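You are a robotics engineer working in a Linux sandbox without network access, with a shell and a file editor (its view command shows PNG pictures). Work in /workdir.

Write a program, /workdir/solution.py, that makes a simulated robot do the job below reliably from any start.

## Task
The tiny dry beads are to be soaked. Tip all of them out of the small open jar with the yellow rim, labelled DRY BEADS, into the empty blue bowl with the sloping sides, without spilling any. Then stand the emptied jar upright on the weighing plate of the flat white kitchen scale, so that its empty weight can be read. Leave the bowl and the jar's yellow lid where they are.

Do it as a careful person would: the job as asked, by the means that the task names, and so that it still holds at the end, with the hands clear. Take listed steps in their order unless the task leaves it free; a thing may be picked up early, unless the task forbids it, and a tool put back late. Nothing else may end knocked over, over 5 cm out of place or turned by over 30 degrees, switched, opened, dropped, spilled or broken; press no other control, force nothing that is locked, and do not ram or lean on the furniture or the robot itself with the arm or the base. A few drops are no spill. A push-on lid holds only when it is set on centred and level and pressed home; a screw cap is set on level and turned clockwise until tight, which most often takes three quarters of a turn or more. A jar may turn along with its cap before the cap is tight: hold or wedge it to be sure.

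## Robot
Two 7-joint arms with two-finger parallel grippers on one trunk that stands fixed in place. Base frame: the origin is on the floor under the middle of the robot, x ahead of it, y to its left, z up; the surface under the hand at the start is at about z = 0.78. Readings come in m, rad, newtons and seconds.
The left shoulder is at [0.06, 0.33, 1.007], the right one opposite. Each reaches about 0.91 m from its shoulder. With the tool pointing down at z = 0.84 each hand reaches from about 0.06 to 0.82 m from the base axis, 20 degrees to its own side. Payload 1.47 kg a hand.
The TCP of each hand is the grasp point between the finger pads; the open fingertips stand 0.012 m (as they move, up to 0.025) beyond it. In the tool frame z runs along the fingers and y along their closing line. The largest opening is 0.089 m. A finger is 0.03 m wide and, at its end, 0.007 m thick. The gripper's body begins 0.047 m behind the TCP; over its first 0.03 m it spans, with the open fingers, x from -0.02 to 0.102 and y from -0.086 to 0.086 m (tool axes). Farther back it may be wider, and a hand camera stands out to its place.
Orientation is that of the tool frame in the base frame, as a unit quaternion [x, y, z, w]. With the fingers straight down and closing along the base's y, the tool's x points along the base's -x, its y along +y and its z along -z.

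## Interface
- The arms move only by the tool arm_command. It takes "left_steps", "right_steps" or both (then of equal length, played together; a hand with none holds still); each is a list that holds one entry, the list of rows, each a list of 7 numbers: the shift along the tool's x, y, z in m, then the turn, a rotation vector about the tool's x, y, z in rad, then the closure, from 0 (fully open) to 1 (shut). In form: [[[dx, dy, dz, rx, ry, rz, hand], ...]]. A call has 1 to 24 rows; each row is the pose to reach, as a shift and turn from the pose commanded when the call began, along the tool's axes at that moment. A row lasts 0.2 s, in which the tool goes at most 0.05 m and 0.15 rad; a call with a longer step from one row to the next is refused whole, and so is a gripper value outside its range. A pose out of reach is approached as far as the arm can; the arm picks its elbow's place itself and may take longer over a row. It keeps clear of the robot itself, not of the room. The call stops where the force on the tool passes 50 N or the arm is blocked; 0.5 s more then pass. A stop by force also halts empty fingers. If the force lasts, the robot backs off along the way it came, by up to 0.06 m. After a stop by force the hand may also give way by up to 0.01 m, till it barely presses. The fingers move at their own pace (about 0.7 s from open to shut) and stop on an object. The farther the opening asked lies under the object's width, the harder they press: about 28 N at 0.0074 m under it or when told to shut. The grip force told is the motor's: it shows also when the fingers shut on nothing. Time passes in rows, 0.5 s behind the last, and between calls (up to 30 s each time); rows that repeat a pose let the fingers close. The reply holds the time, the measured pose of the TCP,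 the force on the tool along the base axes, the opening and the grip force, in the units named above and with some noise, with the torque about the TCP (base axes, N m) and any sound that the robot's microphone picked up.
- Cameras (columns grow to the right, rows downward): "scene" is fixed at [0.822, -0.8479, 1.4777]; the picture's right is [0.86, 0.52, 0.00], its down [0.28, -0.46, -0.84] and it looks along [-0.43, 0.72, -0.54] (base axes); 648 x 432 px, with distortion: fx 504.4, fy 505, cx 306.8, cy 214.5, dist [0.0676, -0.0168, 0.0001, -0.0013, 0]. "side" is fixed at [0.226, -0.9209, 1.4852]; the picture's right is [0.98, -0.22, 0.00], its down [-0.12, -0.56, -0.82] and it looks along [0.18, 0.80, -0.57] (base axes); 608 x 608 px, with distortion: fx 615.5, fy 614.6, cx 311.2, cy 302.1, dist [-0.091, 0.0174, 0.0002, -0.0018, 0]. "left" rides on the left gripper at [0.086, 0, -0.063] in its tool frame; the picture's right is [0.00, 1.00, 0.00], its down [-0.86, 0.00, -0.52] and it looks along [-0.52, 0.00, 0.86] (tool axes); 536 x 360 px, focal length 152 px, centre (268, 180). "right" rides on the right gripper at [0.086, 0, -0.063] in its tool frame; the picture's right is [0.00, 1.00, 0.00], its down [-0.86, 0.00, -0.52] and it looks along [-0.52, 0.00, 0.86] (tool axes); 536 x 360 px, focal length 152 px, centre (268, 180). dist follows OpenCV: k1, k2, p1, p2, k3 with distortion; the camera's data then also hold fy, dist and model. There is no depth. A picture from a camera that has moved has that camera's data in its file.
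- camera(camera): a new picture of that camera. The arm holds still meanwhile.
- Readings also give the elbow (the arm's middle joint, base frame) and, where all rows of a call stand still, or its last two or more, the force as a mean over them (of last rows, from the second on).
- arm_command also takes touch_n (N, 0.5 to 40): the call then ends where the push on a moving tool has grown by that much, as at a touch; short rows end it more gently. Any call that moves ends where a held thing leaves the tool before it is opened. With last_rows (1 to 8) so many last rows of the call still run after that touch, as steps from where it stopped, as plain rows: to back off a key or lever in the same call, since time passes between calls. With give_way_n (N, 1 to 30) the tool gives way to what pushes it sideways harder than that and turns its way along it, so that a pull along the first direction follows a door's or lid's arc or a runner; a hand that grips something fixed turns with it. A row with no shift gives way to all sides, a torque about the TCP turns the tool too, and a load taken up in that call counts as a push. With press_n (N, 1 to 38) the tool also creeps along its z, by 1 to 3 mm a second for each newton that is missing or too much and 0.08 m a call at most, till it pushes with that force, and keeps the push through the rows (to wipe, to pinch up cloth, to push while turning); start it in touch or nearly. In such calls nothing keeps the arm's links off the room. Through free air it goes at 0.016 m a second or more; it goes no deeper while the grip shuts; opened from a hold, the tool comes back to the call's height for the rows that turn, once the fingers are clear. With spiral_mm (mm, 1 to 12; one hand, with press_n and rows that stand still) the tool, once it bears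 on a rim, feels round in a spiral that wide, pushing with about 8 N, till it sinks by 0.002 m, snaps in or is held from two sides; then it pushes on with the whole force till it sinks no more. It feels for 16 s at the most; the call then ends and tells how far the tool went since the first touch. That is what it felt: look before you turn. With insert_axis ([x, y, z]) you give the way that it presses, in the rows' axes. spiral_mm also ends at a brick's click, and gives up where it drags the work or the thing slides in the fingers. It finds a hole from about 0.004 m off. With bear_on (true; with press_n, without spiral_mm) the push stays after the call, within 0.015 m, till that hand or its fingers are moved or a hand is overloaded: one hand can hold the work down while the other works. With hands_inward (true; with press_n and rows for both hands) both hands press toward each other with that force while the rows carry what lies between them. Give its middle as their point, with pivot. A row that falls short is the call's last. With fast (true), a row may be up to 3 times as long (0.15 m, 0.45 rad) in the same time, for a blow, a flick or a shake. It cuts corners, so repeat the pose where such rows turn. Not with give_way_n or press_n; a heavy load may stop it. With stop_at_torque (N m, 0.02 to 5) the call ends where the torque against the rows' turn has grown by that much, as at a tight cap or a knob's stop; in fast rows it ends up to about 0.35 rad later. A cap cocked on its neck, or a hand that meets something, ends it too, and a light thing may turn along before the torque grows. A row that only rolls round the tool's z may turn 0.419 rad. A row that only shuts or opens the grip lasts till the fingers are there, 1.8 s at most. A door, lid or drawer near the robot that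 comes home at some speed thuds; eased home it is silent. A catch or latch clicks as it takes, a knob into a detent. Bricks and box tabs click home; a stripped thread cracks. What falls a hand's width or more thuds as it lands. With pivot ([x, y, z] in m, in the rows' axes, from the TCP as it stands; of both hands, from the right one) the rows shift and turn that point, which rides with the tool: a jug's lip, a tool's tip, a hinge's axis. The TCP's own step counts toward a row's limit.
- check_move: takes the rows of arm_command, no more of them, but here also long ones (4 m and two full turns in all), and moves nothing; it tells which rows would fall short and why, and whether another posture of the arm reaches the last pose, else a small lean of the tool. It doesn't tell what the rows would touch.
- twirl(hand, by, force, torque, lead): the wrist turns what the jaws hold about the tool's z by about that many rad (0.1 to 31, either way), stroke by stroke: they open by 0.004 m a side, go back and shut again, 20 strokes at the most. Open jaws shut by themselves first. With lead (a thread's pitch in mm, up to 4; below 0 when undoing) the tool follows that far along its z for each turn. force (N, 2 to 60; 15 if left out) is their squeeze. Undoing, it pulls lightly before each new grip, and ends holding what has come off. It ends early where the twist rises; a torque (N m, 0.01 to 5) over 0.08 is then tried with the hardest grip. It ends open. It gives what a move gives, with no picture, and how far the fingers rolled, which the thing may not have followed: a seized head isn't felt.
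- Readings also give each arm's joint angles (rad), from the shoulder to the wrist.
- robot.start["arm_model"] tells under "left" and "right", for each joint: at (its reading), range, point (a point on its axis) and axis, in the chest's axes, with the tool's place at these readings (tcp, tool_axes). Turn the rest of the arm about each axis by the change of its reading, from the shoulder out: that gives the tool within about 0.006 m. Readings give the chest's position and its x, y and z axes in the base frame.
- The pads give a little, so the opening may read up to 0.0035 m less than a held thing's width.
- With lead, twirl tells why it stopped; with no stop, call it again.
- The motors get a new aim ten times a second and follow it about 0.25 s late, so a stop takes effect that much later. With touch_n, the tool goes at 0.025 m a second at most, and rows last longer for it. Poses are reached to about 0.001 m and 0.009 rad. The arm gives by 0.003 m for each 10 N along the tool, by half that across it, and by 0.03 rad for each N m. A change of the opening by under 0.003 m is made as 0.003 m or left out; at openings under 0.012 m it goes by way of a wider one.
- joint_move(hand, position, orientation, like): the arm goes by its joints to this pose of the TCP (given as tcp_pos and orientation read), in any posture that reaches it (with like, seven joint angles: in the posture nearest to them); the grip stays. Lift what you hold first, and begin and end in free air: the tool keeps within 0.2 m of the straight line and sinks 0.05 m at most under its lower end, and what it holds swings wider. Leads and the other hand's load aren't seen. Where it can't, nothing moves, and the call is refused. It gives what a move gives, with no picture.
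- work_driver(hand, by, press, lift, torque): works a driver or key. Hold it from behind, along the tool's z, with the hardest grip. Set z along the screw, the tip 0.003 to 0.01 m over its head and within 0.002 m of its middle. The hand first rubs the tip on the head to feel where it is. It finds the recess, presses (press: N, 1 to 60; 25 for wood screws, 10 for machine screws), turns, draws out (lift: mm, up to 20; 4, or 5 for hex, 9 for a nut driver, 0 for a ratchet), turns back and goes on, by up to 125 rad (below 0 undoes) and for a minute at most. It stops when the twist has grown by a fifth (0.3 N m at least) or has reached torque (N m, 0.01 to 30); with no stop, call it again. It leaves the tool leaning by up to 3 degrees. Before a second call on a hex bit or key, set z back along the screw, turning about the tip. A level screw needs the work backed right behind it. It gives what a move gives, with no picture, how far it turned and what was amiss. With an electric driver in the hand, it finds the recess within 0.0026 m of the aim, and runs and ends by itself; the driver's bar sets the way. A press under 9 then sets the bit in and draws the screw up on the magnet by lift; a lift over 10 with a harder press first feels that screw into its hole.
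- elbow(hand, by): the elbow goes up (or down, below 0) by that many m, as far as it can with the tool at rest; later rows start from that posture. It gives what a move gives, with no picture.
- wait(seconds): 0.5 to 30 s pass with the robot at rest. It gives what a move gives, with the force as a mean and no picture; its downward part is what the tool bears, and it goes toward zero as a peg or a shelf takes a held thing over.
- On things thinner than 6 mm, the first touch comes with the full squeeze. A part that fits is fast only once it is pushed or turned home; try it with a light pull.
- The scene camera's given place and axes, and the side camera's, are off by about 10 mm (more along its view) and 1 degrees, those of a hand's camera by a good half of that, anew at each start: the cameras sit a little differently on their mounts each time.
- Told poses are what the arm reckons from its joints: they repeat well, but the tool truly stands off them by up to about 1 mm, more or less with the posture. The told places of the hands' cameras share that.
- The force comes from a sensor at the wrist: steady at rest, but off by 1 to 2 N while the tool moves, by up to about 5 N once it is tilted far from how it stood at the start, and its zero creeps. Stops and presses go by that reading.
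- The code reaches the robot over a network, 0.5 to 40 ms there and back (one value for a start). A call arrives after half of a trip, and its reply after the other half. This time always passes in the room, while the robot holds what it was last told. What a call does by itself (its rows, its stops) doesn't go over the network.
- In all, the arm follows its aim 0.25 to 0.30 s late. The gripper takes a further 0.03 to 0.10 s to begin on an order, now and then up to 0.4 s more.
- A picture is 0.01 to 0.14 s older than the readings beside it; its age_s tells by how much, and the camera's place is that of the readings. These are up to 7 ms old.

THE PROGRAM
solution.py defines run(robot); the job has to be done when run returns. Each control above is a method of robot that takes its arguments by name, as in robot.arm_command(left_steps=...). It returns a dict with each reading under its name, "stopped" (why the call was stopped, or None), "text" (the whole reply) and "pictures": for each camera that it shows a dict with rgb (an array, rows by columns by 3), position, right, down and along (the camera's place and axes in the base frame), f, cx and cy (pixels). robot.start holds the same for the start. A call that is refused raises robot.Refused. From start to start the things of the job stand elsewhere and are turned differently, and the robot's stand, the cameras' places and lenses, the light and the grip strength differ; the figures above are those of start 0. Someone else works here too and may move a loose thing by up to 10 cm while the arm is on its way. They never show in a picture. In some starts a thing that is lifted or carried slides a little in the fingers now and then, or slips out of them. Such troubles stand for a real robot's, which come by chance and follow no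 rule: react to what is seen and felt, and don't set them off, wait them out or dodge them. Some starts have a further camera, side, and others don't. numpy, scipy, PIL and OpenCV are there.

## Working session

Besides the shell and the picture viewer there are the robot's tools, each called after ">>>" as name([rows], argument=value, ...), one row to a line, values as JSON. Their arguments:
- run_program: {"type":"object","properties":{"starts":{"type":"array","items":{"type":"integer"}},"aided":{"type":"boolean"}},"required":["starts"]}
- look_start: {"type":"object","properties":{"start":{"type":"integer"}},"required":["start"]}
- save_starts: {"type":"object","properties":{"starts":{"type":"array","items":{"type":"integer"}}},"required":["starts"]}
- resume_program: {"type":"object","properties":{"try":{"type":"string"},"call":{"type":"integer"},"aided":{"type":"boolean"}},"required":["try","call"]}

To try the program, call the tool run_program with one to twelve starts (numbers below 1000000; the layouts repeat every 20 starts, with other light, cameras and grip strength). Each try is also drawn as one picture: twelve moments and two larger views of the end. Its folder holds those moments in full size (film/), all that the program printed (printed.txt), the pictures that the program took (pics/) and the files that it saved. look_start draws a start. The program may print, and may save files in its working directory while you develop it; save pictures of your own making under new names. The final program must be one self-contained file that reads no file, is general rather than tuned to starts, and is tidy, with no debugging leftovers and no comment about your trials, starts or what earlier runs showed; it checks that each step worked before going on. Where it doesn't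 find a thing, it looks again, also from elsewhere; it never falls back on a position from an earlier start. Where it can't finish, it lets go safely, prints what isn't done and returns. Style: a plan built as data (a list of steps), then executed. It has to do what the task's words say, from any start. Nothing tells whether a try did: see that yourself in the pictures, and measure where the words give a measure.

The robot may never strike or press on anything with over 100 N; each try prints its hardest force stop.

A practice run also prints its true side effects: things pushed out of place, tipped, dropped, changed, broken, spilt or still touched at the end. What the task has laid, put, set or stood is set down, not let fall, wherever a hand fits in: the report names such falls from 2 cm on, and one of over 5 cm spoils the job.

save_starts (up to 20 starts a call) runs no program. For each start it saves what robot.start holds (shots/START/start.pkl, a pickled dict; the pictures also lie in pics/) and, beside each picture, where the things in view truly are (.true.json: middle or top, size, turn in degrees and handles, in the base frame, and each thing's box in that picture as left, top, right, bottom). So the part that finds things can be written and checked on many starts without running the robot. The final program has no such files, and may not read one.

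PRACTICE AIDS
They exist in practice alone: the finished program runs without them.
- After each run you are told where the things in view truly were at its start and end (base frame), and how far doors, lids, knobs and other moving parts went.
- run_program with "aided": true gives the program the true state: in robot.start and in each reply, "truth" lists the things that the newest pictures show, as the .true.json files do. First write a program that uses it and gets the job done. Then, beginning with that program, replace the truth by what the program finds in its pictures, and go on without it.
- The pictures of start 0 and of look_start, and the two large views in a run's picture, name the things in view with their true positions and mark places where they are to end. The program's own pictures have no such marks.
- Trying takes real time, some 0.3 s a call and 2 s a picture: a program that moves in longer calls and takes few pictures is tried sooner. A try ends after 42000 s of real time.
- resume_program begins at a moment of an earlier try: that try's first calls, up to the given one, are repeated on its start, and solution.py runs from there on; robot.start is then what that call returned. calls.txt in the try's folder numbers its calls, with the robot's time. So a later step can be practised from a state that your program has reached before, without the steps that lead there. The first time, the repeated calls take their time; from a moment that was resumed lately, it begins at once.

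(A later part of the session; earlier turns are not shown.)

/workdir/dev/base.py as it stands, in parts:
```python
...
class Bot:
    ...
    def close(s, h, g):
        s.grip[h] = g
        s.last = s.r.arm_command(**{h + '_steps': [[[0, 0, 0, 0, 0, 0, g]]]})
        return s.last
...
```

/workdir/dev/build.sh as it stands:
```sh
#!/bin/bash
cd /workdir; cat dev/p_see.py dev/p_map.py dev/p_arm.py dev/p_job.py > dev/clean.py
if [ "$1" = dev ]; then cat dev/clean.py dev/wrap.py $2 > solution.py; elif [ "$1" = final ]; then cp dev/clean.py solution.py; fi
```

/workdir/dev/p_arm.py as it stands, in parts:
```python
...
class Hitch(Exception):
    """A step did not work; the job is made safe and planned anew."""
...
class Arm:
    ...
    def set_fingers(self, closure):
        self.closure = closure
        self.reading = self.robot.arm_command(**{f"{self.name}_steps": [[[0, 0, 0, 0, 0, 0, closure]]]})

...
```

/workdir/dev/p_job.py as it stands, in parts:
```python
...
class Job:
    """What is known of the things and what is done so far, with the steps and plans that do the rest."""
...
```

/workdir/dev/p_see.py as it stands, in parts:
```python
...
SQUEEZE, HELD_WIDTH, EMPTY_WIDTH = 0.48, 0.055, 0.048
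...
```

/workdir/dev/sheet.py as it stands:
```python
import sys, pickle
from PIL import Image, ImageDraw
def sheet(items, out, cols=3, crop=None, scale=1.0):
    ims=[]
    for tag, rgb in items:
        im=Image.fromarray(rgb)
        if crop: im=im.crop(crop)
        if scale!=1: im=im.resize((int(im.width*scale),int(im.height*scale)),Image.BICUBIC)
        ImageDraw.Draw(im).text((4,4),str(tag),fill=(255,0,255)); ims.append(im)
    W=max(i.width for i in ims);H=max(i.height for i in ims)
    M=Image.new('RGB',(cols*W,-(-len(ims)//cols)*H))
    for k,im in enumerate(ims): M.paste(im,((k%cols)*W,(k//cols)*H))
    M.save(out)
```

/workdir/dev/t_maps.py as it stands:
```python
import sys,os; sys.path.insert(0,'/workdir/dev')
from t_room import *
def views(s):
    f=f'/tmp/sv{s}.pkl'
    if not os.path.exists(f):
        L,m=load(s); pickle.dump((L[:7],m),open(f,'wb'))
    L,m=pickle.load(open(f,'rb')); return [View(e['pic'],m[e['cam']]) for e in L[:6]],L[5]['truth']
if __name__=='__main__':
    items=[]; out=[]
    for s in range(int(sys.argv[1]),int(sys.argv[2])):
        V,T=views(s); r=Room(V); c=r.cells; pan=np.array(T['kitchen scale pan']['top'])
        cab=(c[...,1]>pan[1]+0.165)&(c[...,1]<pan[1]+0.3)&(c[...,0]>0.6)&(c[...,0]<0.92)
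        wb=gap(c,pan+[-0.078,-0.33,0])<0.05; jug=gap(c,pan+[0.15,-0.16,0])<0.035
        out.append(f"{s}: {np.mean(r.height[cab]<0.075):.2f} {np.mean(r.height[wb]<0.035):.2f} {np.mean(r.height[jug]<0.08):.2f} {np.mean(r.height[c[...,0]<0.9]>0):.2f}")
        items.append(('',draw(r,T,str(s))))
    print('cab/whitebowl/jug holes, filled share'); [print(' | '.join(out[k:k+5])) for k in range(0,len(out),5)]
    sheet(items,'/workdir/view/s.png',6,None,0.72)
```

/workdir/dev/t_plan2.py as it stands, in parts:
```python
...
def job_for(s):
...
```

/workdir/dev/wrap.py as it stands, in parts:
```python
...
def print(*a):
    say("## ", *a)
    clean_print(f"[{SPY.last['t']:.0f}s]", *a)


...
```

View /workdir/runs/022_start15239/film.png

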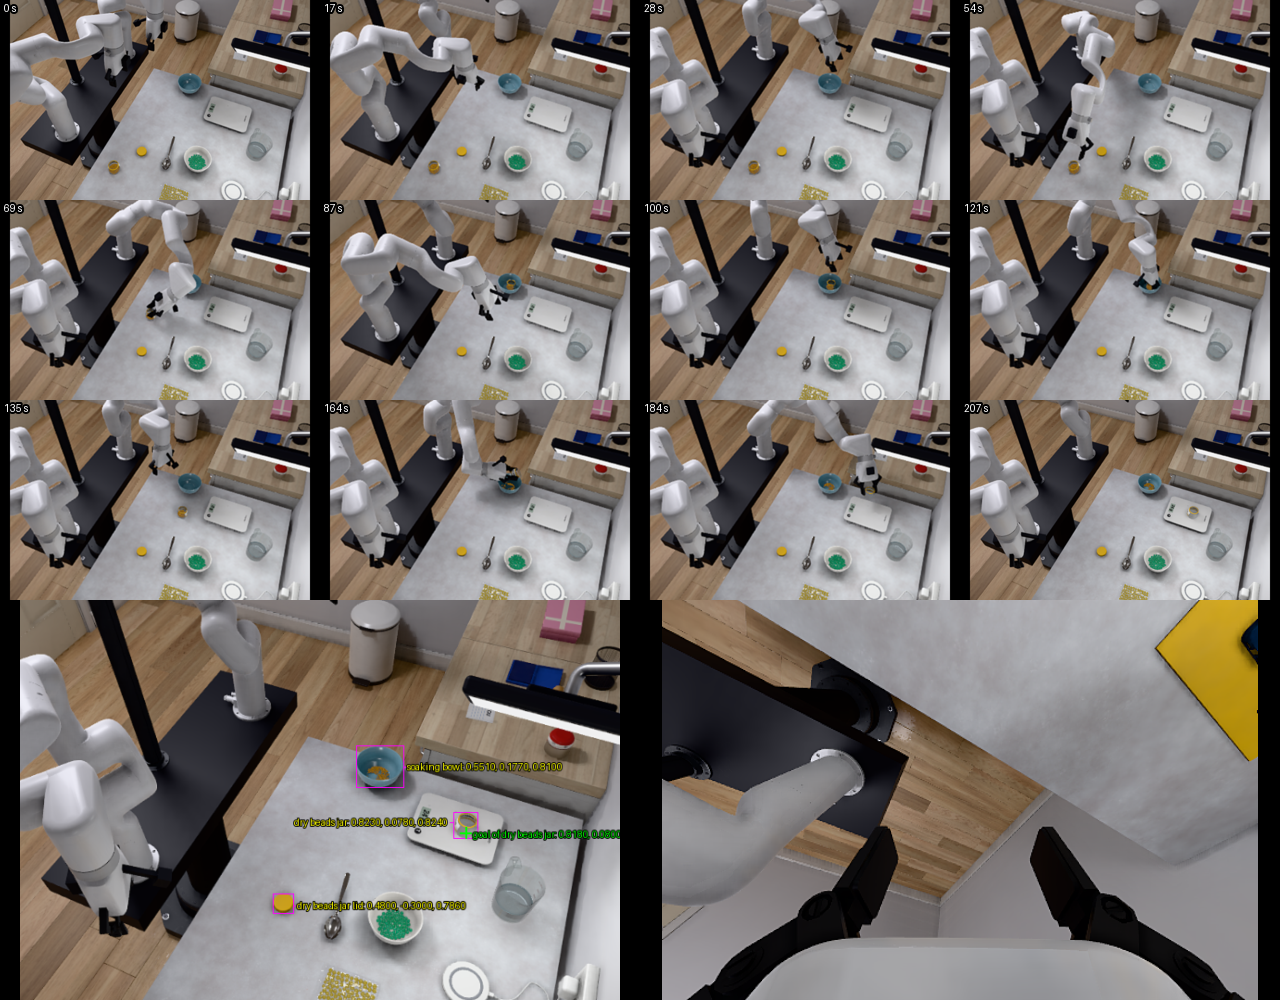

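```bash
cd /workdir && python3 - <<'EOF'
import sys,traceback; sys.path.insert(0,'/workdir/dev')
from t_plan2 import *
for s in (2,16):
    try: job_for(s)
    except Exception: print('\n'.join(l for l in traceback.format_exc().split('\n') if 'File' in l or 'Error' in l)[:1200])
EOF
ls /tmp/sv*.pkl | tr '\n' ' '; ls -d runs/*_start2 runs/*_start16; sed -n 1,16p dev/t_survey.py
```

```text
  File "<stdin>", line 4, in <module>
  File "/workdir/dev/t_plan2.py", line 6, in job_for
  File "/workdir/dev/t_maps.py", line 6, in views
  File "/workdir/dev/t_survey.py", line 8, in load
  File "/workdir/dev/clean.py", line 168, in calibrate
ValueError: zero-size array to reduction operation maximum which has no identity
  File "<stdin>", line 4, in <module>
  File "/workdir/dev/t_plan2.py", line 6, in job_for
  File "/workdir/dev/t_maps.py", line 6, in views
  File "/workdir/dev/t_survey.py", line 8, in load
  File "/workdir/dev/clean.py", line 168, in calibrate
ValueError: zero-size array to reduction operation maximum which has no identity
/tmp/sv0.pkl /tmp/sv1.pkl /tmp/sv10.pkl /tmp/sv11.pkl /tmp/sv12.pkl /tmp/sv121.pkl /tmp/sv122.pkl /tmp/sv123.pkl /tmp/sv124.pkl /tmp/sv125.pkl /tmp/sv126.pkl /tmp/sv127.pkl /tmp/sv128.pkl /tmp/sv129.pkl /tmp/sv13.pkl /tmp/sv130.pkl /tmp/sv131.pkl /tmp/sv132.pkl /tmp/sv133.pkl /tmp/sv134.pkl /tmp/sv135.pkl /tmp/sv136.pkl /tmp/sv137.pkl /tmp/sv138.pkl /tmp/sv139.pkl /tmp/sv14.pkl /tmp/sv140.pkl /tmp/sv141.pkl /tmp/sv142.pkl /tmp/sv143.pkl /tmp/sv144.pkl /tmp/sv145.pkl /tmp/sv146.pkl /tmp/sv147.pkl /tmp/sv148.pkl /tmp/sv149.pkl /tmp/sv15.pkl /tmp/sv150.pkl /tmp/sv17.pkl /tmp/sv3.pkl /tmp/sv4.pkl /tmp/sv5.pkl /tmp/sv6.pkl /tmp/sv7.pkl /tmp/sv8.pkl /tmp/sv9.pkl runs/002_start16
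runs/003_start2
import pickle,sys,glob,numpy as np
sys.path.insert(0,'/workdir/dev')
from clean import *
from sheet import sheet
np.set_printoptions(precision=2,suppress=True,linewidth=200)
def load(s):
    L=pickle.load(open(sorted(glob.glob(f'/workdir/runs/*_start{s}/log.pkl'))[-1],'rb'))
    m={h:calibrate([e['pic'] for e in L[:6] if e['cam']==h]) for h in('left','right')}
    return L,m
if __name__=='__main__':
    items=[]
    for s in sys.argv[1:]:
        L,m=load(s); V=[View(e['pic'],m[e['cam']]) for e in L[:6]]; J=np.array(L[5]['truth']['dry beads jar']['centre'])-[0,0,0.026]
        out=[]
        for v,e in zip(V,L):
            f,sc=refine(lambda p:ring_score([v],p+RING_HEIGHT*UP),J,[0.005,0.005,0]); out.append(sc)
```

```bash
cd /workdir && cat > dev/inject2.py <<'EOF'


# ================= fault injection (development only) =================
import os
CASES = ["full", "empty"]
FIRED = []


def case():
    for k in range(1000):
        try:
            os.close(os.open(f"/tmp/inject2_{k}", os.O_CREAT | os.O_EXCL))
            return CASES[k % len(CASES)]
        except FileExistsError:
            pass


def drop(arm):
    FIRED.append(1)
    print("INJECT", CASE)
    arm.set_fingers(0.3)
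    arm.set_fingers(SQUEEZE)
    raise Hitch("the jar left the fingers")


old_aim, old_weigh, old_pour = Job.aim, Job.weigh, Job.pour


def aim(self, arm, way):
    if CASE == "full" and not FIRED:
        drop(arm)
    return old_aim(self, arm, way)


def pour(self, arm):
    old_pour(self, arm)
    if CASE == "empty" and not FIRED:
        drop(arm)


Job.aim, Job.pour = aim, pour
logged_run = run


def run(robot):
    global CASE
    CASE = case()
    logged_run(robot)
EOF
dev/build.sh dev dev/inject2.py
```

```text
(no output)
```

>>> run_program(starts=[220,223,224,227,229,232], aided=true)

```text
start 220: the program ran to its end; ended at 186 s after 95 calls; force stops 0; side effects: none; picture: runs/023_start220/film.png
truly, at the start (base frame, m): dry beads jar middle [0.401, -0.462, 0.806], turned 12.0 degrees; soaking bowl middle [0.315, 0.047, 0.81], turned 110.0 degrees; kitchen scale pan top [0.719, 0.09, 0.798], turned -90.0 degrees
truly, at the end (base frame, m): dry beads jar middle [0.718, 0.091, 0.824], turned -150.0 degrees; soaking bowl middle [0.315, 0.047, 0.81], turned 110.0 degrees; kitchen scale pan top [0.719, 0.09, 0.798], turned -90.0 degrees; dry beads jar lid middle [0.43, -0.35, 0.786], turned -90.0 degrees
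truly, parts that move: kitchen scale tare button slides from 0 (shut) to 2 (open) mm: -0 at the start, -0 to -0 on the way, -0 at the end; dial turns from 0 (shut) to 355 (open) degrees: 0 at the start, 0 to 0 on the way, 0 at the end; top craft drawer unit drawer slides from 0 (shut) to 365 (open) mm: 0 at the start, 0 to 0 on the way, 0 at the end
[98s] INJECT empty
[100s] Could not tip the beads into the bowl: the jar left the fingers.
[186s] Done: the beads are in the bowl, and the empty jar stands on the scale.

start 223: the program ran to its end; ended at 710 s after 384 calls; force stops 0; side effects: dry bead jar tipped; picture: runs/023_start223/film.png
truly, at the start (base frame, m): dry beads jar middle [0.237, -0.078, 0.806], turned -161.0 degrees; soaking bowl middle [0.361, 0.216, 0.81], turned 28.0 degrees; kitchen scale pan top [0.687, 0.19, 0.798], turned -90.0 degrees
truly, at the end (base frame, m): dry beads jar middle [0.379, -0.191, 0.807], turned -168.0 degrees; soaking bowl middle [0.361, 0.216, 0.81], turned 28.0 degrees; kitchen scale pan top [0.687, 0.19, 0.798], turned -90.0 degrees; gift card middle [0.66, 0.53, 0.871], turned -86.0 degrees; dry beads jar lid middle [0.38, -0.251, 0.786], turned -90.0 degrees
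truly, parts that move: kitchen scale tare button slides from 0 (shut) to 2 (open) mm: -0 at the start, -0 to -0 on the way, -0 at the end; dial turns from 0 (shut) to 355 (open) degrees: 0 at the start, 0 to 0 on the way, 0 at the end; rubber roll turns from 0 (shut) to 360 (open) degrees: 0 at the start, 0 to 0 on the way, 0 at the end; top craft drawer unit drawer slides from 0 (shut) to 365 (open) mm: 0 at the start, 0 to 0 on the way, 0 at the end
[88s] INJECT empty
[90s] Could not tip the beads into the bowl: the jar left the fingers.
[177s] Could not find the jar, the bowl and the scale: the jar could not be made out.
[268s] Could not find the jar, the bowl and the scale: the jar could not be made out.
[358s] Could not find the jar, the bowl and the scale: the jar could not be made out.
[443s] Could not find the jar, the bowl and the scale: the jar could not be made out.
[527s] Could not find the jar, the bowl and the scale: the jar could not be made out.
[615s] Could not find the jar, the bowl and the scale: the jar could not be made out.
[703s] Could not find the jar, the bowl and the scale: the jar could not be made out.
[710s] Not done: standing the jar on the scale.

start 224: the program ran to its end; ended at 173 s after 90 calls; force stops 0; side effects: spoon was pushed out of place; picture: runs/023_start224/film.png
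truly, at the start (base frame, m): dry beads jar middle [0.276, 0.007, 0.806], turned -21.0 degrees; soaking bowl middle [0.335, -0.15, 0.81], turned -90.0 degrees; kitchen scale pan top [0.738, 0.14, 0.798], turned -90.0 degrees; kitchen scale tare button middle [0.634, 0.085, 0.799], slid to -0.0 (shut 0.0, open 0.002)
truly, at the end (base frame, m): dry beads jar middle [0.739, 0.143, 0.824], turned -73.0 degrees; soaking bowl middle [0.335, -0.15, 0.81], turned -90.0 degrees; kitchen scale pan top [0.738, 0.14, 0.798], turned -90.0 degrees; dry beads jar lid middle [0.43, -0.3, 0.786], turned -90.0 degrees
truly, parts that move: kitchen scale tare button slides from 0 (shut) to 2 (open) mm: -0 at the start, -0 to -0 on the way, -0 at the end; phone power key slides from 0 (shut) to 0 (open) mm: -0 at the start, -0 to -0 on the way, -0 at the end; dial turns from 0 (shut) to 355 (open) degrees: 0 at the start, 0 to 0 on the way, 0 at the end; top craft drawer unit drawer slides from 0 (shut) to 365 (open) mm: 0 at the start, 0 to 0 on the way, 0 at the end
[83s] INJECT empty
[85s] Could not tip the beads into the bowl: the jar left the fingers.
[174s] Done: the beads are in the bowl, and the empty jar stands on the scale.

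start 227: the program ran to its end; ended at 692 s after 358 calls; force stops 0; side effects: dry bead jar tipped; spilled 2 ml, and the words allow no drop; dry bead jar was dropped, not set down; something was spilt; picture: runs/023_start227/film.png
truly, at the start (base frame, m): dry beads jar middle [0.386, -0.226, 0.806], turned 42.0 degrees; soaking bowl middle [0.545, 0.113, 0.81], turned -131.0 degrees; kitchen scale pan top [0.818, 0.041, 0.798], turned -90.0 degrees; dry beads jar lid middle [0.48, -0.35, 0.786], turned -90.0 degrees; spoon middle [0.605, -0.289, 0.789], turned -82.0 degrees
truly, at the end (base frame, m): dry beads jar middle [0.537, -0.043, 0.807], turned 15.0 degrees; soaking bowl middle [0.545, 0.113, 0.81], turned -131.0 degrees; kitchen scale pan top [0.818, 0.041, 0.798], turned -90.0 degrees; dry beads jar lid middle [0.48, -0.35, 0.786], turned -90.0 degrees
truly, parts that move: kitchen scale tare button slides from 0 (shut) to 2 (open) mm: -0 at the start, -0 to -0 on the way, -0 at the end; dial turns from 0 (shut) to 355 (open) degrees: 0 at the start, 0 to 0 on the way, 0 at the end; top craft drawer unit drawer slides from 0 (shut) to 365 (open) mm: 0 at the start, 0 to 0 on the way, 0 at the end; rubber roll turns from 0 (shut) to 360 (open) degrees: 0 at the start, 0 to 0 on the way, 0 at the end
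[67s] Could not tip the beads into the bowl: the jar left the fingers.
[140s] Could not tip the beads into the bowl: the jar left the fingers.
[204s] INJECT full
[207s] Could not tip the beads into the bowl: the jar left the fingers.
[264s] Could not stand the jar on the table for a new grip: the jar left the fingers.
[375s] Could not pick up the jar: the jar is no longer where it was.
[486s] Could not find the jar, the bowl and the scale: the jar could not be made out.
[585s] Could not find the jar, the bowl and the scale: the jar could not be made out.
[687s] Could not find the jar, the bowl and the scale: the jar could not be made out.
[692s] Not done: tipping all the beads into the bowl, standing the jar on the scale.

start 229: the program ran to its end; ended at 191 s after 106 calls; force stops 0; side effects: none; picture: runs/023_start229/film.png
truly, at the start (base frame, m): dry beads jar middle [0.336, -0.244, 0.806], turned -134.0 degrees; soaking bowl middle [0.427, 0.035, 0.81], turned -95.0 degrees; kitchen scale pan top [0.768, 0.184, 0.798], turned -90.0 degrees; dry beads jar lid middle [0.43, -0.3, 0.786], turned -90.0 degrees; spoon middle [0.555, -0.146, 0.789], turned -82.0 degrees
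truly, at the end (base frame, m): dry beads jar middle [0.772, 0.185, 0.824], turned -93.0 degrees; soaking bowl middle [0.427, 0.035, 0.81], turned -95.0 degrees; kitchen scale pan top [0.768, 0.184, 0.798], turned -90.0 degrees; dry beads jar lid middle [0.43, -0.3, 0.786], turned -90.0 degrees
truly, parts that move: kitchen scale tare button slides from 0 (shut) to 2 (open) mm: -0 at the start, -0 to -0 on the way, -0 at the end; dial turns from 0 (shut) to 355 (open) degrees: 0 at the start, 0 to 0 on the way, 0 at the end; top craft drawer unit drawer slides from 0 (shut) to 365 (open) mm: 0 at the start, 0 to 0 on the way, 0 at the end
[68s] INJECT full
[69s] Could not tip the beads into the bowl: the jar left the fingers.
[191s] Done: the beads are in the bowl, and the empty jar stands on the scale.

start 232: the program ran to its end; ended at 208 s after 112 calls; force stops 0; side effects: none; picture: runs/023_start232/film.png
truly, at the start (base frame, m): dry beads jar middle [0.33, -0.351, 0.806], turned 142.0 degrees; soaking bowl middle [0.588, 0.024, 0.81], turned -6.0 degrees; kitchen scale pan top [0.818, 0.075, 0.798], turned -90.0 degrees
truly, at the end (base frame, m): dry beads jar middle [0.82, 0.071, 0.824], turned 149.0 degrees; soaking bowl middle [0.588, 0.024, 0.81], turned -6.0 degrees; kitchen scale pan top [0.818, 0.075, 0.798], turned -90.0 degrees; dry beads jar lid middle [0.48, -0.3, 0.786], turned -90.0 degrees
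truly, parts that move: kitchen scale tare button slides from 0 (shut) to 2 (open) mm: -0 at the start, -0 to -0 on the way, -0 at the end; top craft drawer unit drawer slides from 0 (shut) to 365 (open) mm: 0 at the start, 0 to 0 on the way, 0 at the end; dial turns from 0 (shut) to 355 (open) degrees: 0 at the start, 0 to 0 on the way, 0 at the end
[70s] INJECT full
[72s] Could not tip the beads into the bowl: the jar left the fingers.
[208s] Done: the beads are in the bowl, and the empty jar stands on the scale.
```

```bash
cd /workdir && python3 dev/digest.py 023 | cut -c1-700; sed -n '/INJECT/,$p' runs/023_start224/trace.txt | cut -c1-190 | head -75
```

```text
023_start220 jar 0.34/0.73/0.42/0.92/0.89 bowl 0.72/0.31 scale 0.79/0.84 beads [0.434, 0.0] ease 0.93 slide 1 | plan rr; MOVED dry beads jar [0.508, -0.08, 0.816] [0.529, -0.092, 0.806] tilt 0; plan l
023_start223 jar 0.07/0.14/0.62/-/- bowl 0.49/0.35 scale 0.58/- beads [0.568] ease 0.54 slide 1 | plan ll; MOVED dry beads jar [0.372, -0.074, 0.817] [0.379, -0.191, 0.807] tilt 104; MOVED flat-back gem [0.821, -0.682, 0.786] [0.813, -0.707, 0.786] tilt 0; MOVED flat-back gem [0.813, -0.707, 0.786] [0.848, -0.682, 0.786] tilt 0; MOVED flat-back gem [0.848, -0.682, 0.786] [0.835, -0.723, 0.786] tilt 0; MOVED flat-back gem [0.835, -0.723, 0.786] [0.857, -0.707, 0.786] tilt 0; MOVED flat-back gem [0.857, -0.707, 0.786] [0.821, -0.682, 0.786] tilt 0; MOVED flat-back gem [0.821, -0.682, 0.786] [0.848, -0.682, 0.786] tilt 0; MOVED flat-back gem [0.848, -0.682, 0.786] [0.813, -0.707, 0.786] tilt 0;
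023_start224 jar 0.33/0.55/0.61/0.79/0.70 bowl 0.69/0.44 scale 0.77/0.77 beads [0.66, 0.0] ease 0.54 slide 2 | plan rr; MOVED dry beads jar [0.485, -0.172, 0.815] [0.494, -0.19, 0.806] tilt 0; plan r; MOVED spoon [0.528, -0.19, 0.789] [0.525, -0.188, 0.794] tilt 90; MOVED spoon [0.525, -0.188, 0.794] [0.525, -0.188, 0.865] tilt 88; MOVED spoon [0.525, -0.188, 0.865] [0.51, 0.033, 0.817] tilt 88; MOVED spoon [0.51, 0.033, 0.817] [0.727, 0.054, 0.842] tilt 88; MOVED spoon [0.727, 0.054, 0.842] [0.766, 0.124, 0.838] tilt 88; MOVED spoon [0.766, 0.124, 0.838] [0.766, 0.124, 0.812] tilt 90; MOVED spoon [0.766, 0.124, 0.812] [0.771, 0.121, 0.807] tilt 14
023_start227 jar 0.11/0.11/0.21/-/- bowl 0.73/- scale 0.63/- beads None ease 0.13 slide 3 | plan ll; MOVED dry beads jar [0.386, -0.227, 0.807] [0.434, -0.207, 0.806] tilt 0; SLIP#34 3s z0.836 pour/pour/carry; plan ll; MOVED dry beads jar [0.439, -0.206, 0.808] [0.525, -0.053, 0.806] tilt 0; SLIP#68 4s z0.867 pour/pour/carry; plan rr; plan rll; SLIP#135 4s z0.874 set_down/carry; plan rll
023_start229 jar 0.23/0.67/0.52/0.83/0.97 bowl 0.68/0.34 scale 0.70/0.89 beads [0.649, 0.0] ease 0.56 slide 2 | plan ll; MOVED dry beads jar [0.417, 0.027, 0.816] [0.418, 0.031, 0.813] tilt 0; plan lll
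023_start232 jar 0.16/0.71/0.48/0.65/0.64 bowl 0.66/0.34 scale 0.68/0.55 beads [0.503, 0.0] ease 0.69 slide 4 | plan ll; plan lll
##  INJECT empty
 45   84.0 r  pour: [ 0.313 -0.133  0.895] hd -37 ln 42 w 0.0626 ease 1.34   heard: thud
!! MOVED dry beads jar [0.485, -0.172, 0.815] [0.494, -0.19, 0.806] tilt 0
 46   85.0 r  pour: [ 0.313 -0.133  0.895] hd -37 ln 42 w 0.0462 ease 1.34  
##  Could not tip the beads into the bowl: the jar left the fingers.
 47   86.1 r  let_go: [ 0.313 -0.133  0.895] hd -37 ln 42 w 0.0884 ease 1.34  
 48   87.0 r  let_go/rise: [ 0.312 -0.133  0.93 ] hd -37 ln 42 w 0.0884 ease 1.46  
 49   89.6 r  survey/fly: [ 0.421 -0.34   1.02 ] hd -90 ln -10 w 0.0884 ease 2.71  
 50        PIC 13 right survey
 51   92.8 r  survey/fly: [ 0.581 -0.16   1.   ] hd -180 ln -25 w 0.0884 ease 1.11  
 52        PIC 14 right survey
 53   95.9 r  survey/fly: [ 0.42  -0.081  1.02 ] hd -90 ln -10 w 0.0884 ease 2.33  
 54        PIC 15 right survey
 55   99.2 r  survey/give_room/park/fly: [ 0.288 -0.559  1.081] hd -150 ln -0 w 0.0884 ease 2.93  
 56  100.2 r elbow survey/give_room/park/fly: [ 0.289 -0.559  1.081] hd -150 ln -0 w 0.0884 ease 2.94   right hand out of reach, approached as far as the arm can: row 1
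 57  102.6 l  survey/fly: [0.421 0.339 1.02 ] hd 90 ln -10 w 0.0887 ease 2.71  
 58        PIC 16 left survey
 59  105.7 l  survey/fly: [0.581 0.161 1.   ] hd 180 ln -25 w 0.0887 ease 1.12  
 60        PIC 17 left survey
 61  108.9 l  survey/fly: [0.419 0.08  1.02 ] hd 90 ln -10 w 0.0887 ease 2.32  
 62        PIC 18 left survey
             spot_bowl [ 0.335 -0.15   0.839] 0.69 err [ 0.167 -0.5  ]
             spot_scale [0.635 0.084 0.   ] 0.77 err [-0.354 -1.   ]
             spot_jars [ 0.494 -0.189  0.78 ] err [0.417 0.5  ] scores 0.34 0.26 0.10 0.09
 63  115.9 l  survey/take_stock/look_over/give_room/park/fly: [0.289 0.559 1.081] hd 150 ln -0 w 0.0887 ease 2.94  
 64  117.0 l elbow survey/take_stock/look_over/give_room/park/fly: [0.289 0.559 1.081] hd 150 ln -0 w 0.0887 ease 2.94   left hand out of reach, approached as far as the arm can: row 1
 65  121.7 r  survey/take_stock/look_over/fly: [ 0.547 -0.161  0.93 ] hd -150 ln 20 w 0.0884 ease 0.95  
 66        PIC 19 right survey/take_stock/look_over
             spot_jars [ 0.496 -0.189  0.78 ] err [1.583 0.75 ] scores 0.62 0.13 0.06 0.06
             plan [('pick up the ', 'r'), ('stand the ja', 'r'), ('confirm that', 'r')]
 67  128.3 r  pick_up/close_in/fly: [ 0.497 -0.194  0.93 ] hd -262 ln 42 w 0.0884 ease 1.90  
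 68        PIC 20 right pick_up/close_in
             spot_jars [ 0.494 -0.193  0.78 ] err [-0.417 -2.667] scores 0.89 0.15 0.12 0.12
 69  130.6 r  pick_up/close_in: [ 0.493 -0.197  0.892] hd -263 ln 42 w 0.0884 ease 2.25  
 70        PIC 21 right pick_up/close_in
             spot_jars [ 0.494 -0.194  0.78 ] err [-0.167 -4.083] scores 0.84
 71  132.3 r  pick_up/close_in: [ 0.495 -0.198  0.862] hd -263 ln 42 w 0.0884 ease 2.13  
 72        PIC 22 right pick_up/close_in
             spot_jars [ 0.494 -0.195  0.78 ] err [-0.333 -5.083] scores 0.68
 73  135.0 r  pick_up: [ 0.494 -0.198  0.812] hd -263 ln 42 w 0.0884 ease 1.92  
!! MOVED spoon [0.528, -0.19, 0.789] [0.525, -0.188, 0.794] tilt 90
 74  140.6 r  pick_up: [ 0.494 -0.198  0.814] hd -262 ln 42 w 0.0564 ease 1.94 rel [-1.081  0.492 10.514] tilt 2 
!! MOVED spoon [0.525, -0.188, 0.794] [0.525, -0.188, 0.865] tilt 88
 75  142.2 r  weigh/carry: [ 0.494 -0.198  0.885] hd -262 ln 42 w 0.0564 ease 2.23 rel [-1.197 -0.177 10.591] tilt 2 
!! MOVED spoon [0.525, -0.188, 0.865] [0.51, 0.033, 0.817] tilt 88
 76  146.1 r  weigh/carry: [0.478 0.028 0.837] hd -270 ln 42 w 0.0564 ease 1.08 rel [-1.438 -0.69  10.828] tilt 2 
!! MOVED spoon [0.51, 0.033, 0.817] [0.727, 0.054, 0.842] tilt 88
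 77  149.0 r  weigh/carry: [0.696 0.065 0.861] hd -300 ln 42 w 0.0564 ease 0.54 rel [-2.378 -0.227 10.131] tilt 2 
 78        PIC 23 right weigh
             spot_scale [0.633 0.079 0.01 ] 0.77 err [-2.732 -5.058]
!! MOVED spoon [0.727, 0.054, 0.842] [0.766, 0.124, 0.838] tilt 88
 79  150.7 r  weigh/set_down/carry: [0.735 0.135 0.857] hd -300 ln 42 w 0.0564 ease 0.75 rel [-2.086 -0.935 10.22 ] tilt 2 
!! MOVED spoon [0.766, 0.124, 0.838] [0.766, 0.124, 0.812] tilt 90
 80  153.0 r  weigh/set_down: [0.735 0.135 0.831] hd -300 ln 42 w 0.0564 ease 0.68 rel [-2.252 -0.922 10.37 ] tilt 2 STOP stopped in row 9 (right hand): the force on the tool changed by as m
!! MOVED spoon [0.766, 0.124, 0.812] [0.771, 0.121, 0.807] tilt 14
 81  154.1 r  weigh/set_down: [0.735 0.135 0.831] hd -300 ln 42 w 0.0884 ease 0.68  
 82  155.6 r  weigh/set_down/rise: [0.734 0.134 0.93 ] hd -300 ln 42 w 0.0884 ease 0.78  
 83        PIC 24 right weigh/set_down
             spot_jars [0.735 0.139 0.798] err [-3.687 -4.083] scores 0.79 0.09 0.09
 84  159.6 r  check_jar/look_over/fly: [ 0.4   -0.083  0.961] hd -241 ln 0 w 0.0884 ease 2.17  
 85  163.5 r  check_jar/look_over/fly: [0.662 0.138 0.93 ] hd -180 ln -30 w 0.0884 ease 1.00  
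 86  164.5 r elbow check_jar/look_over/fly: [0.662 0.138 0.931] hd -180 ln -30 w 0.0884 ease 1.00   right hand out of reach, approached as far as the arm can: row 1
 87        PIC 25 right check_jar/look_over
             spot_scale [ 0.635  0.085 -0.012] 0.78 err [ 0.383 -1.369]
             spot_jars [0.74  0.142 0.798] err [ 0.979 -0.667] scores 0.70 0.07 0.07 0.07
             bead_share 0.000
 88  168.5 r  clear_hands/park/fly: [ 0.477 -0.281  0.96 ] hd -169 ln -0 w 0.0884 ease 2.08  
 89  172.2 r  clear_hands/park/fly: [ 0.292 -0.561  1.081] hd -150 ln 0 w 0.0884 ease 2.98  
 90  173.5 r elbow clear_hands/park/fly: [ 0.292 -0.56   1.081] hd -150 ln 0 w 0.0884 ease 2.97   right hand out of reach, approached as far as the arm can: row 1
##  Done: the beads are in the bowl, and the empty jar stands on the scale.
```

View /workdir/runs/023_start224/film.png

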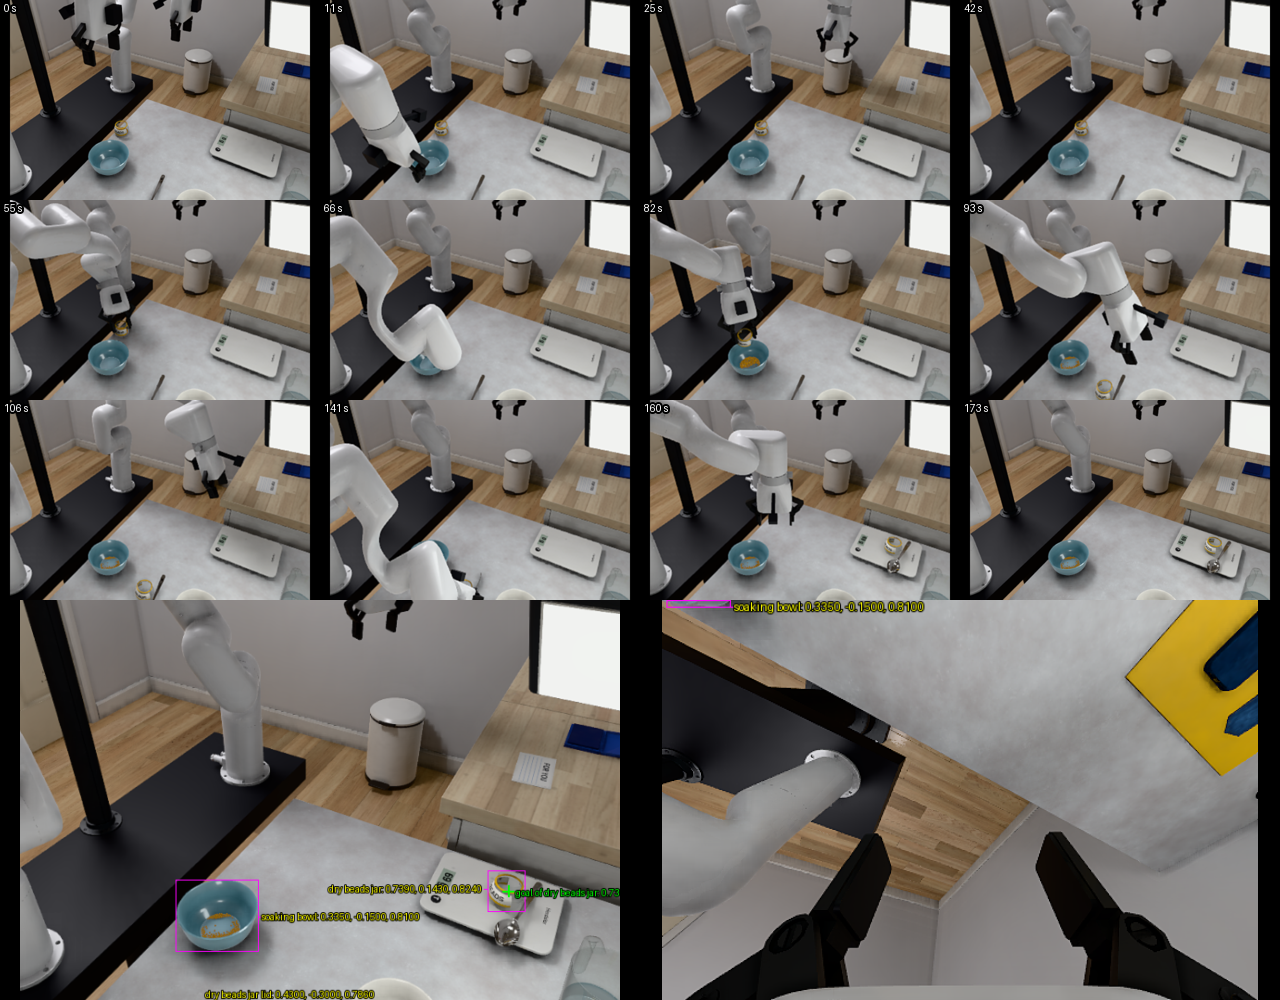

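```bash
cd /workdir && for p in 00 01 02; do python3 dev/digest.py "$p?" 2>/dev/null; done | grep SLIP | sed -E 's/ jar [^|]*\|//' | python3 -c "
import sys,re
for l in sys.stdin:
    print(l.split()[0], ' ; '.join(re.findall(r'SLIP#[^;]*',l)).strip(), '| tilts', re.findall(r'MOVED dry beads jar.*?tilt (\d+)',l))"; ls runs | wc -l; sed -n '/INJECT/,$p' runs/023_start227/trace.txt | cut -c1-170 | grep -v 'survey' | head -40
```

```text
012_start123 SLIP#26 3s z0.852 pour/carry | tilts []
012_start124 SLIP#28 2s z0.837 pour/carry ; SLIP#70 45s z0.837 weigh/carry | tilts []
013_start126 SLIP#43 45s z0.839 set_down/carry | tilts []
016_start151 SLIP#29 3s z0.887 pour/carry | tilts []
016_start157 SLIP#66 36s z0.857 weigh/carry | tilts []
016_start160 SLIP#31 3s z0.857 pour/carry | tilts []
023_start227 SLIP#34 3s z0.836 pour/pour/carry ; SLIP#68 4s z0.867 pour/pour/carry ; SLIP#135 4s z0.874 set_down/carry | tilts ['0', '0']
141
##  INJECT full
102  205.6 r  pour/pour/aim: [0.528 0.136 0.917] hd -52 ln 42 w 0.0624 ease 0.18  
103  206.6 r  pour/pour/aim: [0.528 0.136 0.916] hd -52 ln 42 w 0.0464 ease 0.18  
##  Could not tip the beads into the bowl: the jar left the fingers.
104  207.8 r  let_go: [0.528 0.136 0.916] hd -52 ln 42 w 0.0888 ease 0.19  
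105  208.5 r  let_go/rise: [0.528 0.136 0.93 ] hd -52 ln 42 w 0.0888 ease 0.13  
             spot_bowl [0.546 0.113 0.839] 0.79 err [ 0.833 -0.5  ]
             spot_scale [ 0.717 -0.016  0.004] 0.70 err [ 1.801 -1.926]
             spot_jars [0.54  0.12  0.786] err [1.667 0.083] scores 0.59 0.08 0.08 0.08
             spot_jars [0.538 0.117 0.786] err [-0.083 -2.833] scores 0.96 0.38 0.19 0.14
             plan [('pick up the ', 'r'), ('stand the ja', 'r'), ('pick up the ', 'l'), ('tip the bead', 'l'), ('stand the ja', 'l'), ('confirm that', 'l')]
121  241.1 l  pick_up/give_room/park/fly: [0.47  0.421 0.961] hd 124 ln -0 w 0.0888 ease 2.18  
122  243.4 l  pick_up/give_room/park/fly: [0.29  0.56  1.081] hd 150 ln 0 w 0.0888 ease 2.95  
123  247.3 r  pick_up/close_in/fly: [ 0.475 -0.278  0.959] hd -199 ln -0 w 0.0888 ease 2.11  
124  250.9 r  pick_up/close_in/fly: [0.542 0.114 0.932] hd -233 ln 0 w 0.0888 ease 0.74  
125  251.9 r elbow pick_up/close_in/fly: [0.542 0.114 0.932] hd -233 ln 0 w 0.0888 ease 0.74   right hand out of reach, approached as far as the arm can: row 1
126        PIC 37 right pick_up/close_in
             spot_jars [0.539 0.118 0.786] err [ 0.75 -2.5 ] scores 0.88 0.14 0.13 0.09
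127  253.8 r  pick_up/close_in: [0.542 0.113 0.898] hd -232 ln -0 w 0.0888 ease 1.30  
128        PIC 38 right pick_up/close_in
             spot_jars [0.539 0.118 0.786] err [ 1.333 -2.083] scores 0.92
129  255.6 r  pick_up/close_in: [0.542 0.114 0.869] hd -232 ln 0 w 0.0888 ease 1.58  
130        PIC 39 right pick_up/close_in
             spot_jars [0.539 0.117 0.786] err [ 0.917 -3.083] scores 0.95
131  256.6 r  pick_up: [0.542 0.114 0.869] hd -232 ln 0 w 0.0675 ease 1.58  
132  259.0 r  pick_up: [0.542 0.113 0.823] hd -232 ln -0 w 0.0675 ease 1.80  
133  260.2 r  pick_up: [0.542 0.113 0.823] hd -232 ln -0 w 0.0548 ease 1.79 rel [-7.732  0.488  9.28 ] tilt 0 
134  262.0 r  set_down/carry: [0.541 0.114 0.907] hd -232 ln -0 w 0.0548 ease 1.12 rel [-7.069  0.116  9.981] tilt 0 
135  263.8 r  set_down/carry: [ 0.538 -0.002  0.874] hd -232 ln -0 w 0.0459 ease 1.78  STOP stopped in row 8 (right hand): the held thing left the tool; the commanded pos
##  Could not stand the jar on the table for a new grip: the jar left the fingers.
136  265.0 r  let_go: [ 0.538 -0.002  0.874] hd -232 ln -0 w 0.0888 ease 1.78  
137  266.1 r  let_go/rise: [ 0.538 -0.002  0.93 ] hd -232 ln -0 w 0.0888 ease 0.84  
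             spot_bowl [0.546 0.112 0.839] 0.80 err [ 1. -1.]
             spot_scale [ 0.717 -0.016  0.   ] 0.70 err [ 2.042 -2.312]
             spot_jars [ 0.539 -0.041  0.78 ] err [2.333 1.917] scores 0.13 0.12 0.10 0.09
             spot_jars [ 0.539 -0.042  0.78 ] err [1.917 0.917] scores 0.24 0.11 0.09 0.07
             spot_jars [ 0.722 -0.438  0.78 ] err [ 184.5 -395. ] scores 0.16 0.16 0.13 0.11
             spot_jars [ 0.73  -0.443  0.78 ] err [ 192.583 -400.083] scores 0.21 0.20 0.16 0.15
             spot_bowl [0.547 0.113 0.839] 0.73 err [ 1.5 -0.5]
             spot_scale [ 0.715 -0.014 -0.019] 0.65 err [ 0.667 -1.936]
```

View /workdir/runs/023_start227/film.png

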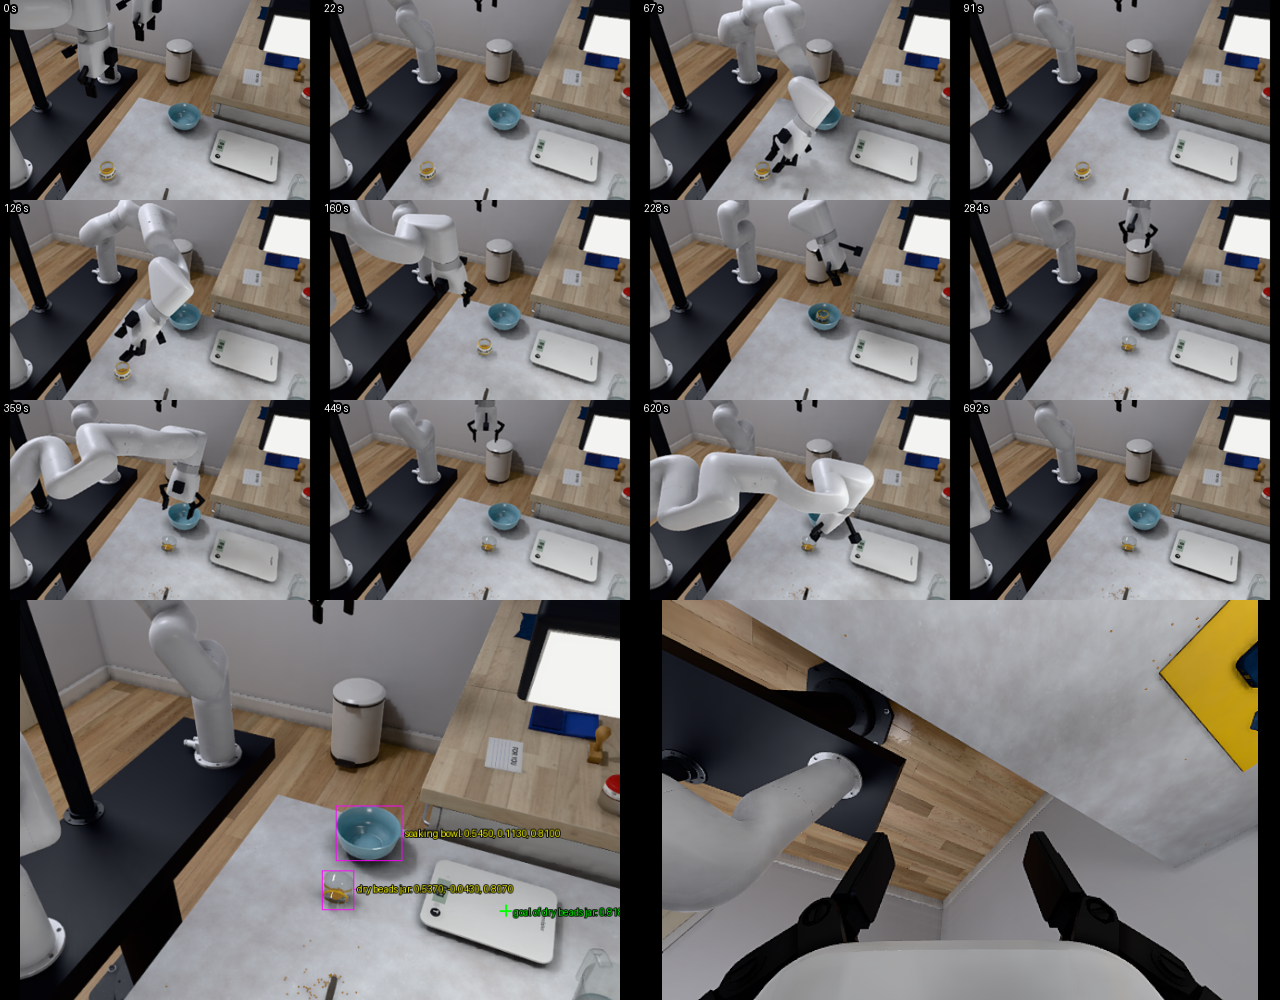

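```bash
cd /workdir && dev/build.sh final && cp solution.py dev/final_2.py && diff dev/final_1.py solution.py; wc -l solution.py; awk 'length>120' solution.py | wc -l; python3 -m pyflakes solution.py 2>&1 | head; grep -nE 'open\(|pickle|truth|import os' solution.py
```

```text
72a73,75
> # A jar that stands in the bowl is taken from above, a little higher up, and with the fingers part closed.
> BOWL_LEANS, BOWL_GRIP_RAISE, AJAR = rad([0, 10]), 0.006, 0.24
> 
296,297c299,300
< def spot_scale(views, area=AREA):
<     """The scale's pose (button x, y and yaw), and its score."""
---
> def spot_scale(views, former=None):
>     """The scale's pose (button x, y and yaw), and its score; sought at and around a former pose, if given."""
299a303
>     area = AREA if former is None else around(former)
300a305,306
>     if former is not None:
>         buttons = np.r_[buttons, [former]]
484c490
<             if self.closure and not self.holding():
---
>             if self.closure == SQUEEZE and not self.holding():
546c552
<         return self.closure > 0 and self.width() > EMPTY_WIDTH
---
>         return self.closure == SQUEEZE and self.width() > EMPTY_WIDTH
574c580
<         self.lean, self.least_lift = POURING_LEAN, LOW_LIFT
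---
>         self.lean, self.least_lift, self.blocked_grips = POURING_LEAN, LOW_LIFT, []
587a594,596
>     def in_bowl(self, places):
>         return gap(places, self.bowl) < BOWL_RADIUS - JAR_RADIUS
> 
596,597c605,607
<         """Places brought to the height of the table or, where that stands, of the scale."""
<         return stack(places[..., 0], places[..., 1], TABLE + SCALE_HEIGHT * (self.off_scale(places) < 0))
---
>         """Places brought to the height of the table or, where those stand, of the scale or the bowl's floor."""
>         height = SCALE_HEIGHT * (self.off_scale(places) < 0) + (BOWL_HEIGHT - BOWL_DEPTH) * self.in_bowl(places)
>         return stack(places[..., 0], places[..., 1], TABLE + height)
666,669c676,682
<         foot = foot[..., None, :]
<         low, high = (grip_pose(foot, arm.side * HEADINGS, lean, lift) for lift in (0.0, 0.08))
<         room = self.clearance(low, HAND, scale=foot[..., 2].max() < TABLE + 0.01)
<         return strain(np.minimum(arm.ease(low), arm.ease(high))) + strain(room / 0.025), low
---
>         foot, headings, inside = foot[..., None, :], arm.side * HEADINGS, self.in_bowl(foot).all()
>         low, high = (grip_pose(foot, headings, lean, lift) for lift in (0.0, 0.08))
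>         room = self.clearance(low, HAND, bowl=not inside, scale=foot[..., 2].max() < TABLE + 0.01)
>         if inside:
>             room = np.minimum(room, 0.025 - 2 * abs(dot(foot - self.bowl, toward(headings + np.pi / 2))))
>         blocked = sum((gap(low, grip) < 0.02) & (np.cos(headings - grip[3]) > 0.9) for grip in self.blocked_grips)
>         return strain(np.minimum(arm.ease(low), arm.ease(high))) + strain(room / 0.025) + blocked, low
694a708
>         leans = [POURING_LEAN] if pour else BOWL_LEANS if self.in_bowl(source) else CARRYING_LEANS
697,698c711
<                                           self.standing_stop(arm, target, lean)])
<                    for lean in ([POURING_LEAN] if pour else CARRYING_LEANS)]
---
>                                           self.standing_stop(arm, target, lean)]) for lean in leans]
747c760,765
<         if arm.move([grip_pose(self.jar, heading, self.lean)], step=0.01, touch=3):
---
>         grip, opened = grip_pose(self.jar, heading, self.lean), 0.0
>         if self.in_bowl(self.jar):
>             grip, opened = grip_pose(self.jar, heading, self.lean, BOWL_GRIP_RAISE), AJAR
>             arm.set_fingers(opened)
>         if arm.move([grip], step=0.01, touch=3):
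>             self.blocked_grips.append(grip)
751c769
<             arm.set_fingers(0.0)
---
>             arm.set_fingers(opened)
826c844
<             scale, score = spot_scale([arm.look()], around(self.scale))
---
>             scale, score = spot_scale([arm.look()], self.scale)
852c870
<         scale, score = spot_scale([view], around(self.scale))
---
>         scale, score = spot_scale([view], self.scale)
870a889,890
>             if arm.closure == AJAR:
>                 arm.rise()
885c905,906
<         """The steps that are left, with one hand if it reaches everything well, else with both in turn."""
---
>         """The steps that are left, with one hand if it reaches everything well, else with both in turn.
>         A jar that has slipped into the bowl is first stood on the table."""
888,890c909,915
<         shares = [[(arm, self.jar, pour, plate)] for arm in self.arms]
<         shares += [[(first, self.jar, pour and early, spot), (second, spot, pour and not early, plate)]
<                    for first, second in (self.arms, self.arms[::-1]) for early in (True, False)]
---
>         if self.in_bowl(self.jar):
>             shares = [[(first, self.jar, False, spot), (second, spot, pour, plate)]
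>                       for first in self.arms for second in self.arms]
>         else:
>             shares = [[(arm, self.jar, pour, plate)] for arm in self.arms]
>             shares += [[(first, self.jar, pour and early, spot), (second, spot, pour and not early, plate)]
>                        for first, second in (self.arms, self.arms[::-1]) for early in (True, False)]
899c924
<                 steps.append(Step("stand the jar where the other hand reaches it", self.set_down, (arm, spot)))
---
>                 steps.append(Step("stand the jar on the table for a new grip", self.set_down, (arm, spot)))
955 solution.py
0
python3.13: No module named pyflakes
```

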